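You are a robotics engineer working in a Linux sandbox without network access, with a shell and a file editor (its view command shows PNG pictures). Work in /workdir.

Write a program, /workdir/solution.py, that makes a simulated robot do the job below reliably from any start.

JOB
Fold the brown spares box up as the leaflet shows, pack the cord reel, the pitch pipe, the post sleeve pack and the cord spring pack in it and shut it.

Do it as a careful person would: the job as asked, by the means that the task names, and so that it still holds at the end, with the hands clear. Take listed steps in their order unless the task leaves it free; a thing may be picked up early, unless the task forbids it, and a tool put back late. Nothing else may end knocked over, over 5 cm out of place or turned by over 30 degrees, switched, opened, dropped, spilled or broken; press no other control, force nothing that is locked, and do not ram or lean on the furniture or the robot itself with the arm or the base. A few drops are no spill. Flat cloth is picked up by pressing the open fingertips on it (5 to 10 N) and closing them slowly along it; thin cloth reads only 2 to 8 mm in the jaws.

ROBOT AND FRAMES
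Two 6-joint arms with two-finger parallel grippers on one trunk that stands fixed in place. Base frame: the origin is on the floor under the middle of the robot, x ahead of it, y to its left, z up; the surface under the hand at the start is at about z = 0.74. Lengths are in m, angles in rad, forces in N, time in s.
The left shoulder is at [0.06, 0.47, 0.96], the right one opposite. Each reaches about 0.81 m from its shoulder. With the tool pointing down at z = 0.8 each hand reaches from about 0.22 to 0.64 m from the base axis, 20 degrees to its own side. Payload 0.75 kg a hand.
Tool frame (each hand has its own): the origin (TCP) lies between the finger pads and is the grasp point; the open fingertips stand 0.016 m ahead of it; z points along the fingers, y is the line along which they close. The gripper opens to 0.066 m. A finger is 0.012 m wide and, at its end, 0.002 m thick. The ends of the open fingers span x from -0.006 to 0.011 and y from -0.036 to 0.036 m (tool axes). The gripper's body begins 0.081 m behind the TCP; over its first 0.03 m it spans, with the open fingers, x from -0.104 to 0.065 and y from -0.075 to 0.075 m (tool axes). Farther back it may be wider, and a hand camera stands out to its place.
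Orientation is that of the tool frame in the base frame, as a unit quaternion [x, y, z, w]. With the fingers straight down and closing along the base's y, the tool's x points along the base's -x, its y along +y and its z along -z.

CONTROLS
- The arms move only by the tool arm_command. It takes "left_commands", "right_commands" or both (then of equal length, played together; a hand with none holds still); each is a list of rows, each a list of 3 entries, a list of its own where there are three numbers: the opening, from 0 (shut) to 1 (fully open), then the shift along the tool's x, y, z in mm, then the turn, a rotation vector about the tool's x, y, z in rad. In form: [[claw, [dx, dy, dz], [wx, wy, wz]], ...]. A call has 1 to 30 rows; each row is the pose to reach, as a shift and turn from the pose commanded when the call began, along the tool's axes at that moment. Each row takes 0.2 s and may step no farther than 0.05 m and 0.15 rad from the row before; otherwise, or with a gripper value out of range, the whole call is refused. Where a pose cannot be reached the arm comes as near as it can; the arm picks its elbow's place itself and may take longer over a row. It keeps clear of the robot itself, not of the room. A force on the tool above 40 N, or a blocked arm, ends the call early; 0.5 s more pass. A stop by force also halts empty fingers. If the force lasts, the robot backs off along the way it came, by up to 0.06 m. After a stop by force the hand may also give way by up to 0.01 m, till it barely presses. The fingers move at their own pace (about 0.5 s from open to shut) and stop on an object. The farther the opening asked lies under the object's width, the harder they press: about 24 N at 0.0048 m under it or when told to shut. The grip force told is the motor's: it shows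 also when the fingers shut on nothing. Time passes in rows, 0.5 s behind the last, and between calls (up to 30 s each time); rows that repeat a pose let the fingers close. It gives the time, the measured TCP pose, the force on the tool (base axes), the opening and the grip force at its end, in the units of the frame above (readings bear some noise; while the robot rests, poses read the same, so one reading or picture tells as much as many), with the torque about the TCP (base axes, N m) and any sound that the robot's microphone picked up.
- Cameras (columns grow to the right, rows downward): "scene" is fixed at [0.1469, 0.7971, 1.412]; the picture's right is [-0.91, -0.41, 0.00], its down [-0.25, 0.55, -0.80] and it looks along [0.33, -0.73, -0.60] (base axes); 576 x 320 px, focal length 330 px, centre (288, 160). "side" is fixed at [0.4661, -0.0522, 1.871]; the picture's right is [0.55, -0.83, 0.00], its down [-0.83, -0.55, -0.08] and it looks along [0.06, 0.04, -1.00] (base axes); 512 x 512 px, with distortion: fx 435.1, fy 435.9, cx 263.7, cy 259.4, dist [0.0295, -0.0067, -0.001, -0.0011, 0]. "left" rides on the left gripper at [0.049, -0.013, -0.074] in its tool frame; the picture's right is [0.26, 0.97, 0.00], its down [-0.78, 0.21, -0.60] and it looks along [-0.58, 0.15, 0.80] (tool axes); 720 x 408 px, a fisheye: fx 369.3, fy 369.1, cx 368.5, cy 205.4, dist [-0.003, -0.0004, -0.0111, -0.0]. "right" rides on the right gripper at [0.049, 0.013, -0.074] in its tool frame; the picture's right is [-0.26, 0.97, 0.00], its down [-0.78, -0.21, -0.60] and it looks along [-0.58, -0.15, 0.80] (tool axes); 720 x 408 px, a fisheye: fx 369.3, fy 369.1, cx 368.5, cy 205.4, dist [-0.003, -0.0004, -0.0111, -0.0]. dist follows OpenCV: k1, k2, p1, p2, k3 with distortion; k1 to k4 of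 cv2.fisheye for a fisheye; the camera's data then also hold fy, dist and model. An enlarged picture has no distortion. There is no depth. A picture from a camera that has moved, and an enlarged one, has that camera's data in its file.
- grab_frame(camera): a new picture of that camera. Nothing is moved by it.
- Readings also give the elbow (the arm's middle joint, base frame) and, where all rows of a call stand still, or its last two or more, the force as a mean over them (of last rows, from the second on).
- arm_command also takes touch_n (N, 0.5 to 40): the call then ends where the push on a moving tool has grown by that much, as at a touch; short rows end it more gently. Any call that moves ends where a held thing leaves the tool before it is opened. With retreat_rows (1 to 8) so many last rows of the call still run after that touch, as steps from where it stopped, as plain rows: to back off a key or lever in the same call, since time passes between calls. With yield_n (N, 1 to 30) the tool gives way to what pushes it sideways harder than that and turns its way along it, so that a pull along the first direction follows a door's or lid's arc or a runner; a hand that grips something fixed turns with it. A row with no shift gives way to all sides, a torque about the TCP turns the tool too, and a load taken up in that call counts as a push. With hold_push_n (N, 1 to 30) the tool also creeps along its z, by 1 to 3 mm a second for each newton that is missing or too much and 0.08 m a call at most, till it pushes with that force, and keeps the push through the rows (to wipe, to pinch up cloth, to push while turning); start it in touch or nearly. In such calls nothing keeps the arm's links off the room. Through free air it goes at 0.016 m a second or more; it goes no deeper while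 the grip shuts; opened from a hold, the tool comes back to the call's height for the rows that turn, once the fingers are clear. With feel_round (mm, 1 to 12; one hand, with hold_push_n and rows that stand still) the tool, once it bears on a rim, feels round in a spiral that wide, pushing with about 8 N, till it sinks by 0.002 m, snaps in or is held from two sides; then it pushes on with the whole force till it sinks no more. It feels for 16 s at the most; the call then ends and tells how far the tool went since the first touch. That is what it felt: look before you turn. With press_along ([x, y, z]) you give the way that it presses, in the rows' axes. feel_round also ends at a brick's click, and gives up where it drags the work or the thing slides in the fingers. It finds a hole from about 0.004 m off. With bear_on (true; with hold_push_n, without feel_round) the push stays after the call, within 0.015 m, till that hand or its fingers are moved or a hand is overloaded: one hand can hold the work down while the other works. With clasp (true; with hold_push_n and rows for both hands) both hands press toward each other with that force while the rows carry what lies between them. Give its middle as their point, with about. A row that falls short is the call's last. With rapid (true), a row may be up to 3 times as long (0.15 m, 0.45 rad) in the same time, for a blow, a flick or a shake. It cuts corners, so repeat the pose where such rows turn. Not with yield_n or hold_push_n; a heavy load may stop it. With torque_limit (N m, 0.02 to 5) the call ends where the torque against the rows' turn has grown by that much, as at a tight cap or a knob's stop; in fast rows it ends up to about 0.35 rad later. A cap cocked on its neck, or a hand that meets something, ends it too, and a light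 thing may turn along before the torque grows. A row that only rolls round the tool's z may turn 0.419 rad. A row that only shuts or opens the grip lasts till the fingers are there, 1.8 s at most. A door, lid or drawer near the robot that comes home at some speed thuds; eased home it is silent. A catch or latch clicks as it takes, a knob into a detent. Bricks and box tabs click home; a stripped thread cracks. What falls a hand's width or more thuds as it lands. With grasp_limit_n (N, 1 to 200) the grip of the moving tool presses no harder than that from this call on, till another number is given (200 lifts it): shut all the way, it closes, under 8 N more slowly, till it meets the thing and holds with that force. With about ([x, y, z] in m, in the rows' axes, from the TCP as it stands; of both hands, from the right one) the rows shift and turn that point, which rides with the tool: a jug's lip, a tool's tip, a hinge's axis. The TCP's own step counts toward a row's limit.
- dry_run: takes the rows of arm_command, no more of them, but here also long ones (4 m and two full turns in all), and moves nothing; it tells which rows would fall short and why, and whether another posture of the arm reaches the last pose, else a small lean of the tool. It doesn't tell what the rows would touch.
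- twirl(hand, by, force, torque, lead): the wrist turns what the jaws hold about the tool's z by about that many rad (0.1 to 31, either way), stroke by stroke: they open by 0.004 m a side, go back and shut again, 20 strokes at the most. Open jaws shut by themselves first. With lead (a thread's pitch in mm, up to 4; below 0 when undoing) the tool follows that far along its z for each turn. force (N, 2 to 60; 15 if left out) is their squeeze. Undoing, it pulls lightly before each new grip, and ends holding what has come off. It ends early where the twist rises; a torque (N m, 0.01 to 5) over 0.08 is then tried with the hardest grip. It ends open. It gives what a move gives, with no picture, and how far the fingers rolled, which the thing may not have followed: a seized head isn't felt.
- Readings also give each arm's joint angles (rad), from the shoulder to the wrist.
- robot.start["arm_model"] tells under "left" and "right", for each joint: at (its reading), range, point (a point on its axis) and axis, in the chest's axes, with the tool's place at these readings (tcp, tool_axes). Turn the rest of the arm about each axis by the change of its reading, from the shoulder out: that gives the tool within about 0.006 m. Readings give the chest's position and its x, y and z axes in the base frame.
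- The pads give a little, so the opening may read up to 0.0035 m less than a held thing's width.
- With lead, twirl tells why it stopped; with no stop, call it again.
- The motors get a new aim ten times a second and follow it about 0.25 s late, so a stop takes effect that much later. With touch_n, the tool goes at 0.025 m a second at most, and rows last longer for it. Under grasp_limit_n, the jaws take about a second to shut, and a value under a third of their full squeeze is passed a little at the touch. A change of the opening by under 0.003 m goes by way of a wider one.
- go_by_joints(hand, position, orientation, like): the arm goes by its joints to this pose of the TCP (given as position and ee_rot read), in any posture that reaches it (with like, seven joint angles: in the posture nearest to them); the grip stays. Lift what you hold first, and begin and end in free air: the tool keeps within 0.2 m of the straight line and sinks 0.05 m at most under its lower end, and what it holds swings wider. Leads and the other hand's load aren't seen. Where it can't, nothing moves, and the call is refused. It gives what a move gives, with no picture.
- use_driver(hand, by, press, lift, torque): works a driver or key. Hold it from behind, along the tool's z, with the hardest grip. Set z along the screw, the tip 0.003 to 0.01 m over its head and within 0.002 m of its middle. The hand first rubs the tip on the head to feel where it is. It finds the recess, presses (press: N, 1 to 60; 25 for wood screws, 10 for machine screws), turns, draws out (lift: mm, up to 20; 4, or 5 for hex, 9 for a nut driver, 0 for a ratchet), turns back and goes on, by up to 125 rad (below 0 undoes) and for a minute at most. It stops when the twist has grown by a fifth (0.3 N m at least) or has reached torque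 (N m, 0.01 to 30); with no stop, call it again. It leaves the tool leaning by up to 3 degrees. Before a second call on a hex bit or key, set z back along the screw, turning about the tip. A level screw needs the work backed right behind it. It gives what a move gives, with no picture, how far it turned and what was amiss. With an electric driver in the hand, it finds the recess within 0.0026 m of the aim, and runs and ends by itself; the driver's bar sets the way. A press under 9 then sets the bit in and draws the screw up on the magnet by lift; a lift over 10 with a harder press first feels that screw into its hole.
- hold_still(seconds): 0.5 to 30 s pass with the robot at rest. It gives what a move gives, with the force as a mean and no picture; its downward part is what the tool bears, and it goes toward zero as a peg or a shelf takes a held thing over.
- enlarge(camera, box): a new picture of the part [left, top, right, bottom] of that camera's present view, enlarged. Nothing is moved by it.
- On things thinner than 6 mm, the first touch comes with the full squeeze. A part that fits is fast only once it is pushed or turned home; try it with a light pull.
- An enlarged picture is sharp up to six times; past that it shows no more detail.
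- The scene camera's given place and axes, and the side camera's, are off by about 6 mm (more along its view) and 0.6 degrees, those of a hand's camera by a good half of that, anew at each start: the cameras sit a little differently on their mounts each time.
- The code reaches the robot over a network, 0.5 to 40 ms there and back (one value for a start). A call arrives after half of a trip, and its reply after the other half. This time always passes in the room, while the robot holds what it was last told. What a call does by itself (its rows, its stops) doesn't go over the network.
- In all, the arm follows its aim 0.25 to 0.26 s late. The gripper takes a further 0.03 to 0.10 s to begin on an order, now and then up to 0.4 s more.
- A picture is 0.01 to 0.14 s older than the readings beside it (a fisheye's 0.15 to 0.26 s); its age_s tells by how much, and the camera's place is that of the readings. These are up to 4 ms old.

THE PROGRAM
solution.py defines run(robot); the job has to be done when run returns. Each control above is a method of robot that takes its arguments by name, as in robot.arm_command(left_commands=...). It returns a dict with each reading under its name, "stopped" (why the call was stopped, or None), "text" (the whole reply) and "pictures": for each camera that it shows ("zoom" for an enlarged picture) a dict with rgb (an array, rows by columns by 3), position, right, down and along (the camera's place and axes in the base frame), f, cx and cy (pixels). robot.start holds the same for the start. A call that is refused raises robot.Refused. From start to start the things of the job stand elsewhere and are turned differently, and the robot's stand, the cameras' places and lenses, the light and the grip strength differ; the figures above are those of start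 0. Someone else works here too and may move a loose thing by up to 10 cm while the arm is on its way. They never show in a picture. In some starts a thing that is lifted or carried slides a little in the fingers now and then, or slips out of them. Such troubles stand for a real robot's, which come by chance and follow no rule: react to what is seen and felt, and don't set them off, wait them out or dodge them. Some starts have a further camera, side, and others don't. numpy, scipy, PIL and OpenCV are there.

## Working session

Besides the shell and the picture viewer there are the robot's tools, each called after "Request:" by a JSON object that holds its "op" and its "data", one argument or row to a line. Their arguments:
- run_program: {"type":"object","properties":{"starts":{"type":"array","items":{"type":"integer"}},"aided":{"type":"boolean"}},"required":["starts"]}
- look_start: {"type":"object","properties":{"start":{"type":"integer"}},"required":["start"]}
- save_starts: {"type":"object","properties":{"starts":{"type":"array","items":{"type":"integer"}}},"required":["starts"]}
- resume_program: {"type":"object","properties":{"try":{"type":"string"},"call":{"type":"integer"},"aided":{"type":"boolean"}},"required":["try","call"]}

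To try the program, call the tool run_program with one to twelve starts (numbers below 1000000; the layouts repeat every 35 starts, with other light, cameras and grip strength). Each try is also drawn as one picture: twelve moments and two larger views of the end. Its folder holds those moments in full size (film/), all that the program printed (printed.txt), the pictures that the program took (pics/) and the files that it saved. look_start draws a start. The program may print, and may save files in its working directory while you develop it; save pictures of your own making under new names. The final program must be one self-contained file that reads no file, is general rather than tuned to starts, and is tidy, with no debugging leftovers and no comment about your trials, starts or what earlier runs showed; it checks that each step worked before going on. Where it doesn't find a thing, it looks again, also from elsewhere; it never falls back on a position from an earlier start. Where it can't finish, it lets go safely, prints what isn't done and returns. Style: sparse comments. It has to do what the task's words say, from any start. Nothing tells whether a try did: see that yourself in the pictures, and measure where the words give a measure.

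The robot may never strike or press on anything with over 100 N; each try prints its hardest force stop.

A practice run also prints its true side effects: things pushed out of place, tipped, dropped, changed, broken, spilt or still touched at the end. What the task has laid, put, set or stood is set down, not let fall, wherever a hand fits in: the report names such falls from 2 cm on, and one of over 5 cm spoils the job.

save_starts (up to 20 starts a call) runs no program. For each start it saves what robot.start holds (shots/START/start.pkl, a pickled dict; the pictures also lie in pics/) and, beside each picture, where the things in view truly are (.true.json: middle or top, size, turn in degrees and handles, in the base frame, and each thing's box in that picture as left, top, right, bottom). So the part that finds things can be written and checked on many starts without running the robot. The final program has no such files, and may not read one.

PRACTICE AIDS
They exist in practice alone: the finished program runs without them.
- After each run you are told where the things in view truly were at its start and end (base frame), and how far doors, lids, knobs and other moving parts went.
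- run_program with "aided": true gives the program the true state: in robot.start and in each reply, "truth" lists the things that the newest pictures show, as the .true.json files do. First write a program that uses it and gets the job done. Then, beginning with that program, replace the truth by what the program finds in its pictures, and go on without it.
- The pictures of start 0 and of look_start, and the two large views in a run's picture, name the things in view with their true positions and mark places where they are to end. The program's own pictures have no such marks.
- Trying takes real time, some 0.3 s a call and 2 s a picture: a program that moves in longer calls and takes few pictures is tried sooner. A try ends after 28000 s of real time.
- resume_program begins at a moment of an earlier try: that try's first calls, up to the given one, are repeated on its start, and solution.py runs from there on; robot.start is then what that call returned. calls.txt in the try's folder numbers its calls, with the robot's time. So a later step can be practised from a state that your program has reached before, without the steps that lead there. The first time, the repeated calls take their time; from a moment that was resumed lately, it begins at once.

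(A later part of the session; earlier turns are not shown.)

```bash
cd /workdir && cat src/a_base.py src/b_arm.py
```

```text
import re

import cv2
import numpy as np
from scipy.ndimage import map_coordinates
from scipy.optimize import least_squares
from scipy.spatial.transform import Rotation

A = np.array
MM = 1e-3
TABLE = 0.74
CARD = 0.003
X, Y, Z = np.eye(3)
rad = np.radians


class Failed(Exception):
    pass


def unit(v):
    v = np.asarray(v, float)
    return v / np.linalg.norm(v)


def cross(a, b):
    return A([a[1] * b[2] - a[2] * b[1], a[2] * b[0] - a[0] * b[2], a[0] * b[1] - a[1] * b[0]])


def rot(v):
    return cv2.Rodrigues(np.asarray(v, float))[0]


def log_rot(R):
    return Rotation.from_matrix(R).as_rotvec()


def rot_y(a):
    c, s = np.cos(a), np.sin(a)
    return A([[c, 0, s], [0, 1, 0], [-s, 0, c]])


def rot_z(a):
    c, s = np.cos(a), np.sin(a)
    return A([[c, -s, 0], [s, c, 0], [0, 0, 1]])


def wrap(a):
    return (a + np.pi) % (2 * np.pi) - np.pi


def frame(z, y):
    z = unit(z)
    y = unit(np.asarray(y, float) - z * (z @ y))
    return np.column_stack([cross(y, z), y, z])


def leaning(heading, lean, roll=0.0):
    """Fingers lean towards a heading, from straight down (degrees)."""
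    return rot_z(rad(heading)) @ rot_y(-rad(lean)) @ np.diag([-1.0, 1, -1]) @ rot_z(rad(roll))


# ---------------------------------------------------------------- arms

UPPER, FORE, HAND, ELBOW_BEND = 0.3059, 0.3, 0.1997, 0.1974
TIP = A([0.003, 0.0, 0.016])
Q_LOW = A([-3.0, -1.75, 0.45, -2.6, 0.2, -2.95])
Q_HIGH = A([3.0, 1.19, 3.0, 2.6, 2.15, 2.95])
STIFFNESS = A([150.0, 200.0, 200.0, 40.0, 60.0, 20.0])
PLAY = A([[2.3, 13, 7, 2, 1.5, 3], [-2.3, -19.5, -7, -2, -4, -3]]) * 1e-3
FULL_OPEN = 0.066


class Arm:
    """Poses are those of the shut fingertips, corrected by the calibration."""

    def __init__(self, name):
        self.name = name
        self.side = 1 if name == 'left' else -1
        self.shoulder = A([0.06, 0.47 * self.side, 0.96])
        self.signs = A([-1, 1, 1, -1, 1, -1]) if name == 'left' else np.ones(6)
        self.errors = np.zeros(16)
        self.play = PLAY.copy()
        self.way = np.zeros(6)
        self.trim = np.zeros(6)
        self.force = np.zeros(3)

    def chain(self, q):
        base = rot_z(q[0])
        elbow = self.shoulder + base @ rot_y(q[1] + ELBOW_BEND)[:, 2] * UPPER
        fore = base @ rot_y(q[1] + q[2])
        wrist = elbow + fore[:, 2] * FORE
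        rolled = fore @ rot_z(q[3])
        R = rolled @ rot_y(q[4]) @ rot_z(q[5])
        points = [self.shoulder, self.shoulder, elbow, wrist, wrist, wrist]
        axes = [Z, base[:, 1], base[:, 1], fore[:, 2], rolled[:, 1], R[:, 2]]
        return wrist + R[:, 2] * HAND, R, points, axes

    def tip(self, q):
        p, R = self.chain(q)[:2]
        return p + R @ TIP, R

    def jacobian(self, q):
        p, R, points, axes = self.chain(q)
        p = p + R @ TIP
        return A([[*cross(a, p - o), *a] for o, a in zip(points, axes)]).T

    def solve(self, p, R):
        """Joints for a pose, with the wrist bent downward; None if there are none."""
        w = p - R @ (TIP + Z * HAND) - self.shoulder
        r = np.hypot(w[0], w[1])
        c = (r * r + w[2] ** 2 - UPPER ** 2 - FORE ** 2) / (2 * UPPER * FORE)
        if abs(c) > 1:
            return None
        bend = np.arccos(c)
        q0 = np.arctan2(w[1], w[0])
        q1 = np.arctan2(r, w[2]) - np.arctan2(FORE * np.sin(bend), UPPER + FORE * c) - ELBOW_BEND
        q2 = bend + ELBOW_BEND
        M = (rot_z(q0) @ rot_y(q1 + q2)).T @ R
        q = A([q0, q1, q2, np.arctan2(M[1, 2], M[0, 2]), np.arccos(min(M[2, 2], 1)), np.arctan2(M[2, 1], -M[2, 0])])
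        return q if np.all(q > Q_LOW) and np.all(q < Q_HIGH) else None

    def joints_at(self, p, R, near):
        q = near.copy()
        for _ in range(3):
            at, turn = self.tip(q)
            J = self.jacobian(q) * A([1, 1, 1, 0.2, 0.2, 0.2])[:, None]
            miss = np.r_[p - at, 0.2 * log_rot(R @ turn.T)]
            q += np.linalg.solve(J.T @ J + 1e-4 * np.eye(6), J.T @ miss)
        return q

    def load(self, q):
        _, R, points, axes = self.chain(q)
        elbow, wrist = points[2], points[3]
        masses = [(elbow, 0.8), ((elbow + wrist) / 2, 0.9), (wrist, 0.3), (wrist + R @ [-0.015, 0, 0.1], 0.7)]
        return A([sum(-9.81 * m * cross(at - points[j], Z) @ axes[j] for at, m in masses[first:])
                  for j, first in ((1, 0), (2, 1), (3, 3), (4, 3))]) - [7, 3.5, 0, 0]

    def offset(self, q, errors=None, load=None):
        errors = self.errors if errors is None else errors
        d = errors[:6].copy()
        d[1:5] += errors[6:10] * (self.load(q) if load is None else load)
        return d

    def read(self, reply):
        R = Rotation.from_quat(reply[self.name + '_ee_rot']).as_matrix()
        p = A(reply[self.name + '_position'])
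        self.told = p, R
        near = A(reply[self.name + '_joint angles'])[[0, 1, 3, 4, 5, 6]] * self.signs
        self.motors = self.joints_at(p + R @ TIP, R, near)
        self.width = reply[self.name + '_grip_width']
        self.squeeze = reply.get(self.name + '_finger_force', 0)
        self.felt = A(reply[self.name + '_contact_force'])

    @property
    def q(self):
        return self.motors + self.offset(self.motors)

    @property
    def pose(self):
        return self.tip(self.q)

    def rest_here(self):
        self.aim_q = self.q
        self.aim = self.pose
        self.force = np.zeros(3)

    def command_for(self, q, force):
        """Motor aim that brings the joints to q through friction, pressing with force."""
        step = q - self.aim_q
        self.way = np.clip(self.way + step / 0.002, -1, 1)
        self.aim_q = q
        lead = (self.play[0] + self.play[1]) / 2 + self.way * (self.play[0] - self.play[1]) / 2
        press = self.jacobian(q)[:3].T @ force / STIFFNESS
        return self.chain(q - self.offset(q) + lead + press + self.trim)[:2]


class Goal:
    def __init__(self, p=None, R=None, grip=None, force=None):
        self.p, self.R, self.grip, self.force = p, R, grip, force


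class Rig:
    def __init__(self, robot):
        self.robot, self.clicks = robot, 0
        self.left, self.right = self.arms = Arm('left'), Arm('right')
        for arm in self.arms:
            arm.read(robot.start)
            arm.command = arm.told
            arm.grip = min(1.0, arm.width / FULL_OPEN)
            arm.rest_here()

    def other(self, arm):
        return self.left if arm is self.right else self.right

    def call(self, name, **arguments):
        reply = getattr(self.robot, name)(**arguments)
        if 'left_position' in reply:
            for arm in self.arms:
                arm.read(reply)
        self.clicks += 'click' in reply['text']
        return reply

    def rows(self, paths, speed):
        """Cuts the straight pieces between goals into rows of equal number for all arms."""
        now = {a: (*a.aim, a.grip, a.force, a.aim_q) for a in paths}
        rows = {a: [] for a in paths}
        for k in range(max(map(len, paths.values()))):
            ends, n = {}, 1
            for a, path in paths.items():
                g = path[k] if k < len(path) else Goal()
                given = (g.p, g.R, g.grip, g.force)
                p, R, grip, force = (old if new is None else new for old, new in zip(now[a], given))
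                turn = log_rot(now[a][1].T @ R)
                ends[a] = A(p, float), turn, grip, A(force, float)
                way = np.linalg.norm(p - now[a][0]) + np.linalg.norm(force - now[a][3]) * MM
                n = max(n, way / (0.2 * speed), np.linalg.norm(turn) / min(0.13, 1.6 * speed))
            n = int(np.ceil(n))
            for a in paths:
                p0, R0, _, f0, _ = now[a]
                p, turn, grip, force = ends[a]
                for s in np.arange(1, n + 1) / n:
                    at, R = p0 + (p - p0) * s, R0 @ rot(turn * s)
                    q = a.solve(at, R)
                    if q is None:
                        raise Failed(f'the {a.name} hand does not reach {at.round(3)}')
                    now[a] = (at, R, grip, f0 + (force - f0) * s, q)
                    rows[a].append(now[a])
        return rows

    @staticmethod
    def small_steps(commands):
        steps = {a: [] for a in commands}
        last = {a: a.command for a in commands}
        for row in zip(*commands.values()):
            new = dict(zip(commands, row))
            turns = {a: log_rot(last[a][1].T @ new[a][1]) for a in new}
            n = int(np.ceil(max(max(np.linalg.norm(new[a][0] - last[a][0]) / 0.049,
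                                    np.linalg.norm(turns[a]) / 0.148, 0.1) for a in new)))
            for a, (p, _, grip) in new.items():
                steps[a] += [(last[a][0] + (p - last[a][0]) * s, last[a][1] @ rot(turns[a] * s), grip)
                             for s in np.arange(1, n + 1) / n]
            last = new
        return steps

    def play(self, rows, carrying=False, **options):
        """Returns why the move was stopped, or None. Card that gives way under a finger does not end it."""
        commands = {a: [(*a.command_for(q, force), grip) for _, _, grip, force, q in rows[a]] for a in rows}
        for a in rows:
            p, R, a.grip, a.force, _ = rows[a][-1]
            a.aim = p, R
        for _ in range(40):
            commands = self.small_steps(commands)
            total = len(next(iter(commands.values())))
            if not total:
                break
            done = int(np.ceil(total / np.ceil(total / 22)))
            arguments = {}
            for a, path in commands.items():
                p0, R0 = a.command
                arguments[a.name + '_commands'] = [[float(grip), (R0.T @ (p - p0) / MM).tolist(), log_rot(R0.T @ R).tolist()]
                                                   for p, R, grip in path[:done]]
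                a.command = path[done - 1][:2]
            reply = self.call('arm_command', **arguments, **options)
            stopped = reply['stopped']
            short = [a for a in commands if f'{a.name} hand out of reach' in reply['text']]
            if stopped and 'left the tool' in stopped and not carrying:
                done = int(re.search(r'in row (\d+)', reply['text']).group(1)) - 1
                for a in self.arms:
                    commands.setdefault(a, [(*a.command, a.grip)] * total)
                    a.command = a.told
            elif stopped or short:
                for a in self.arms if stopped else short:
                    a.command = a.told
                    a.way[:] = 0
                    a.rest_here()
                return stopped or 'out of reach'
            commands = {a: path[done:] for a, path in commands.items()}
        return None

    def move(self, paths, speed=0.15, wait=0, **options):
        rows = self.rows(paths, speed)
        for a in rows:
            rows[a] += rows[a][-1:] * wait
        return self.play(rows, **options)

    def go(self, arm, p=None, R=None, grip=None, force=None, **options):
        return self.move({arm: [Goal(p, R, grip, force)]}, **options)

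    def swing(self, goals, speed=0.3):
        """In free air: goes to the goals by the joints, which keeps the wrist from flipping."""
        ends = {a: a.solve(g.p, g.R) for a, g in goals.items()}
        for a, q in ends.items():
            if q is None:
                raise Failed(f'the {a.name} hand does not reach {goals[a].p.round(3)}')
        n = max(max(np.linalg.norm(goals[a].p - a.aim[0]) / (0.2 * speed), np.abs(q - a.aim_q).max() / 0.13, 1)
                for a, q in ends.items())
        n = int(np.ceil(n))
        rows = {}
        for a, q in ends.items():
            a.trim[:] = 0
            grip = a.grip if goals[a].grip is None else goals[a].grip
            steps = [a.aim_q + (q - a.aim_q) * (k + 1) / n for k in range(n)]
            rows[a] = [(*a.tip(step), grip, np.zeros(3), step) for step in steps]
        return self.play(rows)

    def rise(self, *arms, height=0.1):
        low = [a for a in arms if a.aim[0][2] < TABLE + height - 0.01]
        if low:
            self.move({a: [Goal(force=np.zeros(3)), Goal(A([*a.aim[0][:2], TABLE + height]))] for a in low})

    def travel(self, goals, height=0.1):
        """Up, across and straight down to the goals."""
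        self.rise(*goals, height=height)
        self.swing({a: Goal(A([*g.p[:2], max(g.p[2], TABLE + height)]), g.R, g.grip) for a, g in goals.items()})
        self.move({a: [Goal(g.p)] for a, g in goals.items()})

    def settle(self, *arms, within=0.0012):
        """In free air: takes out what friction has left between aim and pose."""
        for _ in range(3):
            off = [a for a in arms if np.linalg.norm(a.pose[0] - a.aim[0]) > within]
            if not off:
                break
            for a in off:
                miss = a.aim_q - a.q
                stuck = np.abs(miss) > 0.0012
                onward = stuck & (miss * a.way > 0)
                a.trim += np.where(onward, miss, 0) * 0.8
                a.way = np.where(stuck, np.sign(miss), a.way)
            self.move({a: [Goal()] for a in off}, wait=1)

    def look(self, camera, box=None):
        if box is None:
            picture = self.call('grab_frame', camera=camera)['pictures'][camera]
        else:
            picture = self.call('enlarge', camera=camera, box=box)['pictures']['zoom']
        return View(picture, next((a for a in self.arms if a.name == camera), None), camera)
```

```bash
cd /workdir && cat src/e_fold.py
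```

```text
# ---------------------------------------------------------------- folding

def mirrored(half):
    return half + [(-x, y) for x, y in half[::-1]]


# parent, a point of the crease, the way out from it, and the outline, all on the flat blank
PANELS = {
    'base': (None, None, None, mirrored([(96.5, -86.6), (96.5, 86.6)])),
    'front_wall': ('base', (0, -86.6), (0, -1), mirrored([(97.8, -137.5), (97.8, -86.6)])),
    'wall_top': ('front_wall', (0, -137.5), (0, -1), mirrored([(93.6, -144.3), (93.6, -137.5)])),
    'inner_wall': ('wall_top', (0, -144.3), (0, -1), mirrored([(90.7, -193.3), (93.3, -144.3)])),
    'back_wall': ('base', (0, 86.6), (0, 1), mirrored([(96.5, 86.6), (96.2, 137.5)])),
    'lid': ('back_wall', (0, 137.5), (0, 1), mirrored([(92, 137.5), (92, 300.5)])),
    'flap': ('lid', (0, 300.5), (0, 1), mirrored([(86.6, 300.5), (75, 342.5)])),
}
SIDES = {1: 'far', -1: 'near'}
for _s, _name in SIDES.items():
    for _part, _parent, _crease, _out, _outline in (
            ('side', 'base', (96.5, 0), (1, 0), [(96.5, -83.3), (147.3, -83.3), (147.3, 83.3), (96.5, 83.3)]),
            ('front_ear', _name + '_side', (0, -83.3), (0, -1),
             [(99.7, -142.3), (135.4, -142.3), (145.3, -122.3), (145.3, -83.3), (99.7, -83.3)]),
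            ('back_ear', _name + '_side', (0, 83.3), (0, 1),
             [(99.7, 83.3), (145.3, 83.3), (145.3, 121.5), (135.4, 141.2), (99.7, 141.2)]),
            ('wing', 'lid', (92, 0), (1, 0),
             [(92, 144), (100.1, 145.2), (109, 151.2), (117.2, 160.5), (134.5, 190.6), (134.5, 276.5), (92, 293.3)])):
        PANELS[f'{_name}_{_part}'] = (_parent, A(_crease) * [_s, 1], A(_out) * [_s, 1], (A(_outline) * [_s, 1])[::_s])


class Box:
    """Box axes, in mm: x towards the side that starts far from the robot, y towards the lid, z up from the table."""

    def __init__(self, pose, mirror=None, angles=None):
        self.pose = A(pose, float)
        self.mirror = mirror or (1 if np.cos(pose[2]) > 0 else -1)
        self.angles = dict(angles or {})

    def along(self, x, y, z=0.0):
        return rot_z(self.pose[2]) @ [self.mirror * x, y, z]

    def at(self, x, y, z=0.0):
        return A([*self.pose[:2], TABLE]) + self.along(x, y, z) * MM

    def local(self, p):
        return (p - self.at(0, 0)) @ rot_z(self.pose[2]) * [self.mirror, 1, 1] / MM

    def bent(self, **angles):
        return Box(self.pose, self.mirror, {**self.angles, **angles})

    def placing(self, panel):
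        """The matrix and shift that take points of the flat blank to the base frame."""
        parent, crease, out, _ = PANELS[panel]
        if parent is None:
            return rot_z(self.pose[2]) * [self.mirror, 1, 1] * MM, self.at(0, 0)
        M, shift = self.placing(parent)
        turn, crease = rot(A([out[1], -out[0], 0]) * rad(self.angles.get(panel, 0))), A([*crease, 1.5])
        return M @ turn, shift + M @ (crease - turn @ crease)

    def on(self, panel, x, y, z=1.5):
        M, shift = self.placing(panel)
        return M @ [x, y, z] + shift

    def way(self, panel, x, y, z=0.0):
        return unit(self.placing(panel)[0] @ [x, y, z])

    def leaning(self, heading, lean, roll=0.0):
        way = self.along(np.cos(rad(heading)), np.sin(rad(heading)))
        return leaning(np.degrees(np.arctan2(way[1], way[0])), lean, roll * self.mirror)

    def moved_to(self, x, y, turn):
        """Its pose at x, with y counted towards the front wall and the far side turned that way by turn."""
        return Box([x, -self.mirror * y, (0 if self.mirror > 0 else np.pi) - self.mirror * rad(turn)], self.mirror, self.angles)


def easier_roll(arm, path):
    """Of the two ways to hold the jaws, the sign that leaves the wrist more room along path(sign)."""
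    def strain(sign):
        joints = [arm.solve(g.p, g.R) for g in path(sign)]
        if any(q is None for q in joints) or np.abs(np.diff(joints, axis=0)).max(initial=0) > 2.5:
            return 9
        return max(abs(q[5]) for q in joints)
    return min((1, -1), key=strain)


def tip_extent(R, way):
    return 0.006 * abs(way @ R[:, 0]) + 0.002 * abs(way @ R[:, 1])


def touching_with(R, way, p):
    """Where the tip is when its corner that is foremost along way is at p."""
    return p - R[:, :2] @ (np.sign(way @ R[:, :2]) * [0.006, 0.0015])


def standing(p, R):
    """Where the tip is when its lowest corner is at p."""
    return p + Z * tip_extent(R, Z)


def reaching(arm, points, least=0):
    """The most upright hand that reaches all the points."""
    way = np.mean(points, 0) - arm.shoulder
    for lean in range(least, 50, 5):
        R = leaning(np.degrees(np.arctan2(way[1], way[0])), lean)
        joints = [arm.solve(p + Z * up, R) for p in points for up in (0, 0.1)]
        if all(q is not None and q[2] > 0.7 for q in joints):
            return R
    raise Failed(f'the {arm.name} hand does not reach {points[0].round(3)}')


class Hook:
    """A hand whose fingers close across a crease. Places are those of the outer finger's pad, from the crease."""

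    def __init__(self, arm, crease, out, slant, lean, length):
        self.arm, self.crease, self.out, self.slant = arm, crease, out, slant
        self.roll = {}
        for self.sign in (1, -1):
            self.lean(lean)
            q = arm.solve(self.at(length, 0).p, self.R)
            self.roll[self.sign] = 9 if q is None else abs(q[5])
        self.sign = min(self.roll, key=self.roll.get)
        self.lean(lean)

    def lean(self, degrees):
        self.R = rot(cross(self.out, Z) * -rad(degrees)) @ frame(self.slant - Z, self.out * self.sign)

    def at(self, outward, up, opening=66, force=None):
        pad = standing(self.crease + (self.out * outward + Z * up) * MM, self.R)
        return Goal(pad - self.R[:, 1] * self.sign * opening * MM / 2, self.R, opening / 66, force)

    def measured(self):
        p, R = self.arm.pose
        pad = p + R[:, 1] * self.sign * self.arm.width / 2 - Z * tip_extent(R, Z) - self.crease
        return pad @ self.out / MM, pad[2] / MM


class Folder:
    def __init__(self, rig, box):
        self.rig, self.box = rig, box
        self.front, self.back = (rig.right, rig.left) if box.mirror > 0 else (rig.left, rig.right)

    def press(self, spots, force):
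        """Sets shut fingertips on the card."""
        self.rig.move({a: [Goal(standing(p, a.aim[1])), Goal(force=-Z * force)] for a, p in spots.items()},
                      speed=0.05, wait=1)

    def drag(self, to, spots):
        box, rig = self.box, self.rig
        hands = dict(zip((self.front, self.back), spots))
        turns = {a: reaching(a, [box.at(*s, 3), to.at(*s, 3)], 10) for a, s in hands.items()}
        rig.travel({a: Goal(box.at(*s, 20), turns[a], 0) for a, s in hands.items()})
        self.press({a: box.at(*s, 3) for a, s in hands.items()}, 5)
        change = to.pose - box.pose
        change[2] = wrap(change[2])
        steps = [Box(box.pose + change * s) for s in np.linspace(0, 1, 5)[1:]]
        rig.move({a: [Goal(standing(b.at(*s, 3), turns[a])) for b in steps] for a, s in hands.items()}, speed=0.06)
        rig.rise(*hands)
        self.box = to

    def hold(self, arm, spot, heading, lean):
        """The goal above the spot where a hand will hold the card down."""
        self.holder, self.spot = arm, self.box.at(*spot, 3)
        return {arm: Goal(self.spot + Z * 0.015, self.box.leaning(heading, lean), 0)}

    def bear(self, force=10, against=0):
        return [Goal(standing(self.spot, self.holder.aim[1]), force=against - Z * force)]

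    def start_side(self, side):
        """Pinches a back ear across its width, one finger in the slit, and turns the side up enough to leave a gap."""
        box, rig, arm = self.box, self.rig, self.back
        hook = Hook(arm, box.at(side * 96.5, 109), box.along(side, 0), box.along(0, -0.45 - 0.25 * side), 6.5, 50)
        rig.travel({arm: hook.at(55, 12, 52), **self.hold(self.front, (side * 55, -45), 90, 35)})
        rig.settle(*rig.arms)
        rig.move({arm: [hook.at(55, 0, 45.8, -Z)], self.holder: self.bear(0) + self.bear(9)}, speed=0.03, wait=1, grasp_limit_n=30)
        self.note('down', arm, None)
        rig.move({arm: [hook.at(48, 0, 45.8, -Z - hook.out * 5)]}, speed=0.03, wait=1)
        self.note('edge', arm, None)
        hook.lean(-1)
        rig.move({arm: [hook.at(48.5, 0, 45.8, -Z * 3 - hook.out * 2)]}, speed=0.03, wait=1)
        self.note('level', arm, None)
        hook.lean(0)
        held = hook.at(48.8, 0, 45.6)
        rig.go(arm, held.p, held.R, 39 / 66, -Z * 2, wait=3)
        self.note('shut', arm, None)

        def rolled(degrees, opening):
            at, turn = box.at(side * 96.5, 0, 1.5), rot(cross(hook.out, Z) * rad(degrees))
            return Goal(at + turn @ (held.p - at), turn @ held.R, opening / 66, 0 * Z)

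        rig.move({arm: [rolled(5, 39)]}, speed=0.02)
        rig.move({arm: [rolled(17, 39), rolled(29, 39)]}, speed=0.05, wait=5)
        self.note('rolled', arm)
        rig.move({arm: [rolled(20, 39), rolled(11, 39)]}, speed=0.06)
        rig.move({arm: [rolled(11, 48.5)]}, wait=2, grasp_limit_n=200)
        rig.go(arm, arm.aim[0] + Z * 0.015, speed=0.05)
        rig.rise(*rig.arms)

    def fold_over(self, arm, hinge, out, length, slant, holding, top=175, seconds=0, force=4):
        """Hooks a panel that stands a little off the table and lays it over, while the other hand holds the card down."""
        box, rig = self.box, self.rig
        hook = Hook(arm, box.at(*hinge), box.along(*out), box.along(*slant), 10, length)
        rig.travel({arm: hook.at(length + 7, 20), **holding})
        rig.settle(*rig.arms)

        def behind(angle, r, force):
            c, s = np.cos(rad(angle)), np.sin(rad(angle))
            return hook.at(r * c + 1.5 * s, r * s + 1.5 - 1.5 * c, force=force * (Z * c - hook.out * s))

        push = -hook.out * 5
        path = [hook.at(length + 7, 1.5), hook.at(length - 1, 1.5, force=push)]
        rig.move({arm: path, self.holder: self.bear(0) + self.bear(13, -push / 2)}, speed=0.04)
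        path = [hook.at(length * np.cos(rad(a)) - 1, length * np.sin(rad(a)) - low, force=push + Z) for a, low in ((20, 7), (35, 8), (50, 10))]
        rig.move({arm: path}, speed=0.04)
        self.note('50', arm)
        path = [behind(angle, length - 12, 4) for angle in range(70, top, 15)] + [behind(top, length - 12, force)]
        rig.move({arm: path, self.holder: self.bear(13, -push / 2) * 4 + self.bear(10)}, speed=0.06, wait=int(seconds * 5))
        self.note('top', arm)
        rig.move({arm: [behind(angle, length - 10, 0) for angle in (140, 120, 100, 75)]}, speed=0.1)
        rig.rise(*rig.arms)

    def fold_ear(self, side, end, holding, gap=24, seconds=5):
        """Turns an ear round its corner and pinches it towards its wall."""
        box, rig = self.box, self.rig
        arm = self.back if end > 0 else self.front
        hook = Hook(arm, box.at(side * 96.5, end * 83.3), box.along(side, 0), box.along(0, -end * (0.65 + 0.15 * end)), 0, 0)

        def goals(*places):
            path = [hook.at(outer, 8, opening) for outer, _, opening in places]
            return [Goal(g.p + box.along(0, end * place[1]) * MM, g.R, g.grip) for g, place in zip(path, places)]

        rig.travel({arm: goals((44, 36, 66))[0], **holding})
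        rig.move({self.holder: self.bear(0) + self.bear(7)}, speed=0.05)
        rig.move({arm: goals((0, 42, 66), (-25, 36, 66), (-40, 18, 66), (-42, -7, 66))}, speed=0.06, wait=2)
        self.note('105', arm)
        rig.move({arm: goals((-40, 62, 66), (8, 62, 50))}, speed=0.1)
        self.note('back', arm)
        rig.move({arm: goals((8, 0, 48), (6, -15, 40), (4, -28, 32), (2, -36, gap))}, speed=0.06, wait=int(seconds * 5) + 1)
        self.note('pinch', arm)
        rig.move({arm: goals((5, -25, 36), (8, 0, 48), (8, 30, 48))}, speed=0.1)
        rig.rise(arm)

    def roll_front(self, x=55):
        """Lifts the tray by a side to get under the front panel, then raises it and rolls the inner wall over the ears."""
        box, rig, arm = self.box, self.rig, self.front
        hook = Hook(arm, box.at(x, -86.6), box.along(0, -1), 0 * Z, 45, 107)
        wall = Hook(self.back, box.at(96.5, 35), box.along(1, 0), box.along(0, -0.8), 0, 0)

        def way(degrees):
            return A([np.cos(rad(degrees)), np.sin(rad(degrees))])

        def inner(wall, top, roll, s):
            return A([0, 1.5]) + 50.9 * way(wall) + 6.8 * way(wall + top) + s * way(wall + roll) + 1.5 * way(wall + roll - 90)

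        def behind(wall, top, roll, opening):
            tip = inner(wall, top, roll, 49) - 12 * way(max(wall + roll, 66))
            return hook.at(*(tip - opening * way(135)), opening)

        def astride(top, roll, lean, s):
            tip, across = inner(90, top, roll, s), way(-lean)
            corner = A([1.5, 53.5]) - tip
            opening = max((1.5 - tip[0]) / across[0], corner @ across - 0.08 * corner @ way(90 - lean))
            hook.lean(lean)
            return hook.at(*(tip + across * opening), opening, -Z * 3)

        rig.travel({arm: hook.at(122, 12, 0), self.back: wall.at(15, 28, 30)})
        rig.settle(*rig.arms)
        rig.move({self.back: [wall.at(1.5, 28, 0)]}, wait=3)
        rig.move({self.back: [wall.at(1.5, 62, 0)]}, speed=0.05, wait=1)
        rig.move({arm: [hook.at(116, 7, 0), hook.at(100, 7, 0)]}, speed=0.05)
        self.note('under', arm)
        rig.move({arm: [behind(13, 4, 6, 0), behind(20, 6, 10, 0)], self.back: [wall.at(1.5, 40, 0), wall.at(1.5, 28, 0, -Z * 4)]}, speed=0.04)
        rig.move({arm: [behind(34, 9, 16, 0), behind(50, 10, 17, 0), behind(70, 10, 17, 20), behind(90, 10, 17, 40)]}, speed=0.05)
        self.note(17, arm)
        rig.move({arm: [behind(90, 35, 45, 52), behind(90, 62, 72, 60)]}, speed=0.05)
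        self.note(72, arm)
        for top, roll, lean, s in (85, 96, 32, 40), (96, 120, 18, 43), (96, 140, 5, 45), (96, 155, -2, 46):
            rig.move({arm: [astride(top, roll, lean, s)]}, speed=0.05)
            self.note(roll, arm)
        hook.lean(-5)
        rig.move({arm: [hook.at(1.5, 11, 27, 0 * Z)]}, speed=0.05)
        hook.lean(3)
        rig.move({arm: [Goal(grip=0), Goal(hook.at(1.5, 11, 10).p, hook.R)]}, speed=0.03, wait=2)
        self.note('squeezed', arm)
        for k in range(3):
            rig.move({arm: [Goal()]}, wait=3)
            self.note('more', arm)
            if arm.width < 0.0105:
                break
        hook.lean(-6)
        rig.move({arm: [Goal(R=hook.R), Goal(force=-Z * 6)]}, speed=0.03, wait=2)
        self.note('rocked', arm)
        rig.move({arm: [hook.at(8, 14, 24, 0 * Z)], self.back: [wall.at(12, 28, 24, 0 * Z)]}, wait=3)
        self.note('open', arm)
        rig.rise(*rig.arms)

    def press_tabs(self):
        box, rig, arm = self.box, self.rig, self.front
        top = box.at(0, -81, 54)
        hook = Hook(arm, top, box.along(1, 0), 0 * Z, 0, 0)
        rig.travel({arm: Goal(top + Z * 0.012, hook.R, 0.6)})
        rig.settle(arm)
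        for force in 6, 12, 18:
            rig.move({arm: [Goal(top, force=-Z * force)]}, speed=0.04, wait=3)
            self.note(f'press {force}', arm)
            if rig.clicks:
                break
        rig.rise(arm)

    def take_side(self):
        """The front hand takes the far side between its jaws, pointing to the lid, and bears down on it."""
        box, rig, arm = self.box, self.rig, self.front
        wall = Hook(arm, box.at(96.5, -36), box.along(1, 0), box.along(0, 0.5), 0, 0)
        rig.travel({arm: wall.at(17, 26, 34)})
        rig.settle(arm)
        rig.move({arm: [wall.at(1.5, 26, 0)]}, wait=3)
        self.grasp = arm.aim
        self.note('side taken', arm)

    def slide(self, to, force=5):
        """Moves the tray over the table by the side that the front hand holds."""
        box, (p, R) = self.box, self.grasp
        change = to.pose - box.pose
        change[2] = wrap(change[2])
        path = []
        for s in np.linspace(0, 1, 7)[1:]:
            turn = rot_z(change[2] * s)
            path.append(Goal(box.at(0, 0) + np.r_[change[:2] * s, 0] + turn @ (p - box.at(0, 0)), turn @ R, force=0 * Z))
        self.rig.move({self.front: path + [Goal(force=-Z * force)]}, speed=0.1, wait=1, carrying=True)
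        self.grasp, self.box = self.front.aim, Box(to.pose, box.mirror, box.angles)

    def raise_lid(self, x=58):
        """Tips the tray to get a finger under the flap, then pushes the lid over till the back wall stands."""
        box, rig, arm = self.box, self.rig, self.back
        hook = Hook(arm, box.at(x, 86.6), box.along(0, 1), 0 * Z, 45, 256)

        def tipped(degrees, force=0):
            edge, turn = box.at(-98, 0), rot(cross(box.along(1, 0), Z) * rad(degrees))
            return Goal(edge + turn @ (self.grasp[0] - edge), turn @ self.grasp[1], force=-Z * force)

        def behind(wall, lid, y, lean, clear=0):
            hook.lean(lean)
            return Goal(box.bent(back_wall=wall, lid=lid).on('lid', x, y, -3 - clear), hook.R, 0, 0 * Z)

        rig.travel({arm: hook.at(272, 22, 0)})
        rig.move({self.front: [tipped(8), tipped(16)]}, speed=0.06, wait=1)
        self.note('tipped', self.front, pic=True)
        rig.move({arm: [hook.at(246, 20, 0), hook.at(241, 42, 0)]}, speed=0.06)
        rig.move({arm: [behind(10, 6, 329, 45, 12), behind(18, 12, 329, 45, 8)], self.front: [tipped(8), tipped(0, 5)]}, speed=0.06)
        self.note('under', arm, pic=True)
        stages = [behind(28, 19, 326, 45, 3), behind(40, 29, 324, 48), behind(51, 38, 325, 52), behind(61, 46, 327, 55)]
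        rig.move({arm: stages}, speed=0.1, wait=30)
        self.note('steep', arm, shape=box.bent(back_wall=61, lid=46))
        rig.move({arm: stages[-2::-1] + [behind(20, 14, 326, 45), behind(20, 14, 365, 45)]})
        self.note('rest', arm, pic=True, shape=box.bent(back_wall=26, lid=21))
        rig.move({arm: [hook.at(235, 20, 0), hook.at(60, 18, 0)]}, speed=0.1)
        self.note('low', arm, pic=True, shape=box.bent(back_wall=40, lid=35))
        rig.move({arm: [behind(48, 0, 120, 45), behind(62, 0, 125, 45), behind(77, 0, 127, 45), behind(91, 0, 128, 45), Goal(force=box.along(0, -8))]},
                 speed=0.05, wait=35)
        self.note('holder', self.front)
        self.note('up', arm, pic=True, shape=box.bent(back_wall=90, lid=27, flap=3))
        rig.move({arm: [behind(70, 0, 127, 45), hook.at(45, 28, 0), hook.at(130, 40, 0), hook.at(170, 150, 0)]})
        self.note('rest', arm, pic=True, shape=box.bent(back_wall=52, lid=25))
        self.box = box.bent(back_wall=46, lid=29)

    def bend(self, panel, spot, pointing, stages, seconds, rest, away, slack=0):
        """Pinches a panel of the raised lid and turns it about its crease through the stages (hinge angles)."""
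        box, rig, arm = self.box, self.rig, self.back

        def holding(b, sign, grip=0, back=0):
            R = frame(b.way(panel, *pointing), b.way(panel, 0, 0, sign))
            return Goal(b.on(panel, *spot) - R[:, 2] * back * MM, R, grip)

        shapes = [box.bent(**stage) for stage in stages]
        sign = easier_roll(arm, lambda sign: [holding(b, sign) for b in [box] + shapes])
        rig.swing({arm: holding(box, sign, 1, 75)})
        rig.move({arm: [holding(box, sign, 1)]})
        self.note('before', arm, shape=box)
        rig.move({arm: [Goal(grip=0)]}, wait=4)
        self.note('pinched', arm)
        rig.move({arm: [holding(b, sign) for b in shapes]}, speed=0.08, wait=int(seconds * 5))
        self.note('bent', arm, pic=True, shape=shapes[-1])
        self.box = box.bent(**{panel: rest})
        back = [holding(b, sign) for b in shapes[-2::-1] if b.angles[panel] > rest + 10]
        eased = holding(self.box.bent(lid=box.angles['lid'] - slack), sign)
        rig.move({arm: back + [eased]}, speed=0.1)
        rig.move({arm: [Goal(grip=0.5)]}, wait=2)
        rig.move({arm: [Goal(holding(self.box, sign, back=back_off).p) for back_off in (0, away)]})
        self.note('free', arm, shape=self.box)

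    def bend_wing(self, side):
        wing = SIDES[side] + '_wing'
        self.bend(wing, (side * 121, 256), (-side * 0.22, -1), [{wing: a} for a in (25, 50, 75, 95, 112)], 3, 61, 70)

    def bend_flap(self):
        wall, lid = self.box.angles['back_wall'], self.box.angles['lid']
        stages = [dict(flap=a, back_wall=wall - low * 0.1, lid=lid - low * 0.9) for a, low in ((25, 4), (50, 10), (75, 17), (97, 23), (118, 29))]
        self.bend('flap', (-40, 316), (0.5, -1), stages, 4, 65, 42, 20)

    def guide_wings(self):
        """A fingertip on each wing turns it in, and together they draw the lid down till the wings are inside."""
        box, rig = self.box, self.rig
        hands = {self.front: 1, self.back: -1}

        def touching(arm, wall, lid, angle, clear=0):
            side = hands[arm]
            wing = SIDES[side] + '_wing'
            R = frame(box.along(-side, 0.25, -0.8), Z * side * box.mirror)
            p = box.bent(back_wall=wall, lid=lid, **{wing: angle}).on(wing, side * 123, 259, 0) + box.along(side * clear, 0) * MM
            return Goal(touching_with(R, box.along(-side, 0), p), R, 0)

        def both(*places):
            return {arm: [touching(arm, *place) for place in places] for arm in hands}

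        wall, lid, wing = box.angles['back_wall'], box.angles['lid'], box.angles['far_wing']
        rig.swing({arm: Goal(path[0].p + Z * 0.03, path[0].R, 0) for arm, path in both((wall, lid, wing, 30)).items()})
        rig.move(both((wall, lid, wing, 10)))
        rig.settle(*rig.arms, within=0.002)
        self.note('beside', self.front, shape=box)
        rig.move(both((wall + 2, lid + 1, wing + 2), (wall + 16, lid + 6, wing + 12)), speed=0.04)
        self.note('clamped', self.front, pic=True)
        self.note('clamped', self.back)
        for place in (70, 34, 86), (80, 36, 100), (90, 40, 102), (91, 50, 102), (91, 60, 102), (90, 70, 102):
            rig.move(both(place), speed=0.05)
            self.note(str(place), self.front, shape=box.bent(back_wall=place[0], lid=place[1], far_wing=100, near_wing=100))
        self.note('in', self.back, pic=True)
        rig.move(both((90, 70, 90, 6), (90, 64, 90, 30)), speed=0.04)
        self.note('free', self.front, pic=True)
        self.box = box.bent(back_wall=90, lid=69, far_wing=90, near_wing=90)

    def tuck_flap(self):
        """One jaw draws the lid down while the other turns the flap in; the second hand backs the box."""
        box, rig, arm = self.box, self.rig, self.front
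        hook = Hook(arm, box.at(0, -86.6), box.along(0, -1), box.along(-0.25, 0), 20, 0)

        def astride(lid, flap, up=0, force=0):
            shape = box.bent(back_wall=90, lid=lid, flap=flap)
            inner, outer = box.local(shape.on('lid', 0, 268, 0)), box.local(shape.on('flap', 0, 324, 0))
            _, across, down = inner - outer
            hook.lean(np.degrees(np.arctan2(down, across)))
            return hook.at(-86.6 - outer[1], outer[2] + up, np.hypot(across, down), -hook.out * force)

        R = frame(box.along(0.8, -0.05, -1), box.along(0, 1))
        sign = easier_roll(self.back, lambda sign: [Goal(box.at(0, 94, 44), R * [sign, sign, 1])])
        rig.travel({self.back: Goal(box.at(-20, 106, 44), R * [sign, sign, 1], 0), arm: astride(71, 35, 30)}, height=0.15)
        rig.settle(*rig.arms)
        rig.move({self.back: [Goal(box.at(-20, 94.5, 44))], arm: [astride(71, 35)]}, speed=0.04)
        self.note('astride', arm, pic=True)
        rig.move({arm: [astride(71, 70, 0, 1), astride(71, 92, 0, 2), astride(71, 112, 0, 3)]}, speed=0.04, wait=2)
        self.note('turned', arm, pic=True)
        self.note('stop', self.back)
        rig.move({arm: [astride(76, 112, 0, 3), astride(80, 110, 0, 3)]}, speed=0.03, wait=2)
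        self.note('entered', arm, pic=True)
        rig.move({arm: [astride(81, 50)]}, speed=0.04)
        rig.move({arm: [astride(81, 50, 25)], self.back: [Goal(box.at(-20, 106, 44))]}, speed=0.06)
        self.note('free', arm, pic=True)
        rig.rise(*rig.arms, height=0.12)

    def press_lid(self):
        box, rig, arm = self.box, self.rig, self.front
        top = box.at(0, -58, 53.9)
        hook = Hook(arm, top, box.along(1, 0), box.along(0, 0.2), 0, 0)
        rig.travel({arm: Goal(top + Z * 0.04, hook.R, 0.6)})
        rig.settle(arm)
        rig.move({arm: [Goal(standing(top, hook.R), force=-Z * 3)]}, speed=0.03, wait=40)
        self.note('pressed', arm)
        rig.rise(arm)
```

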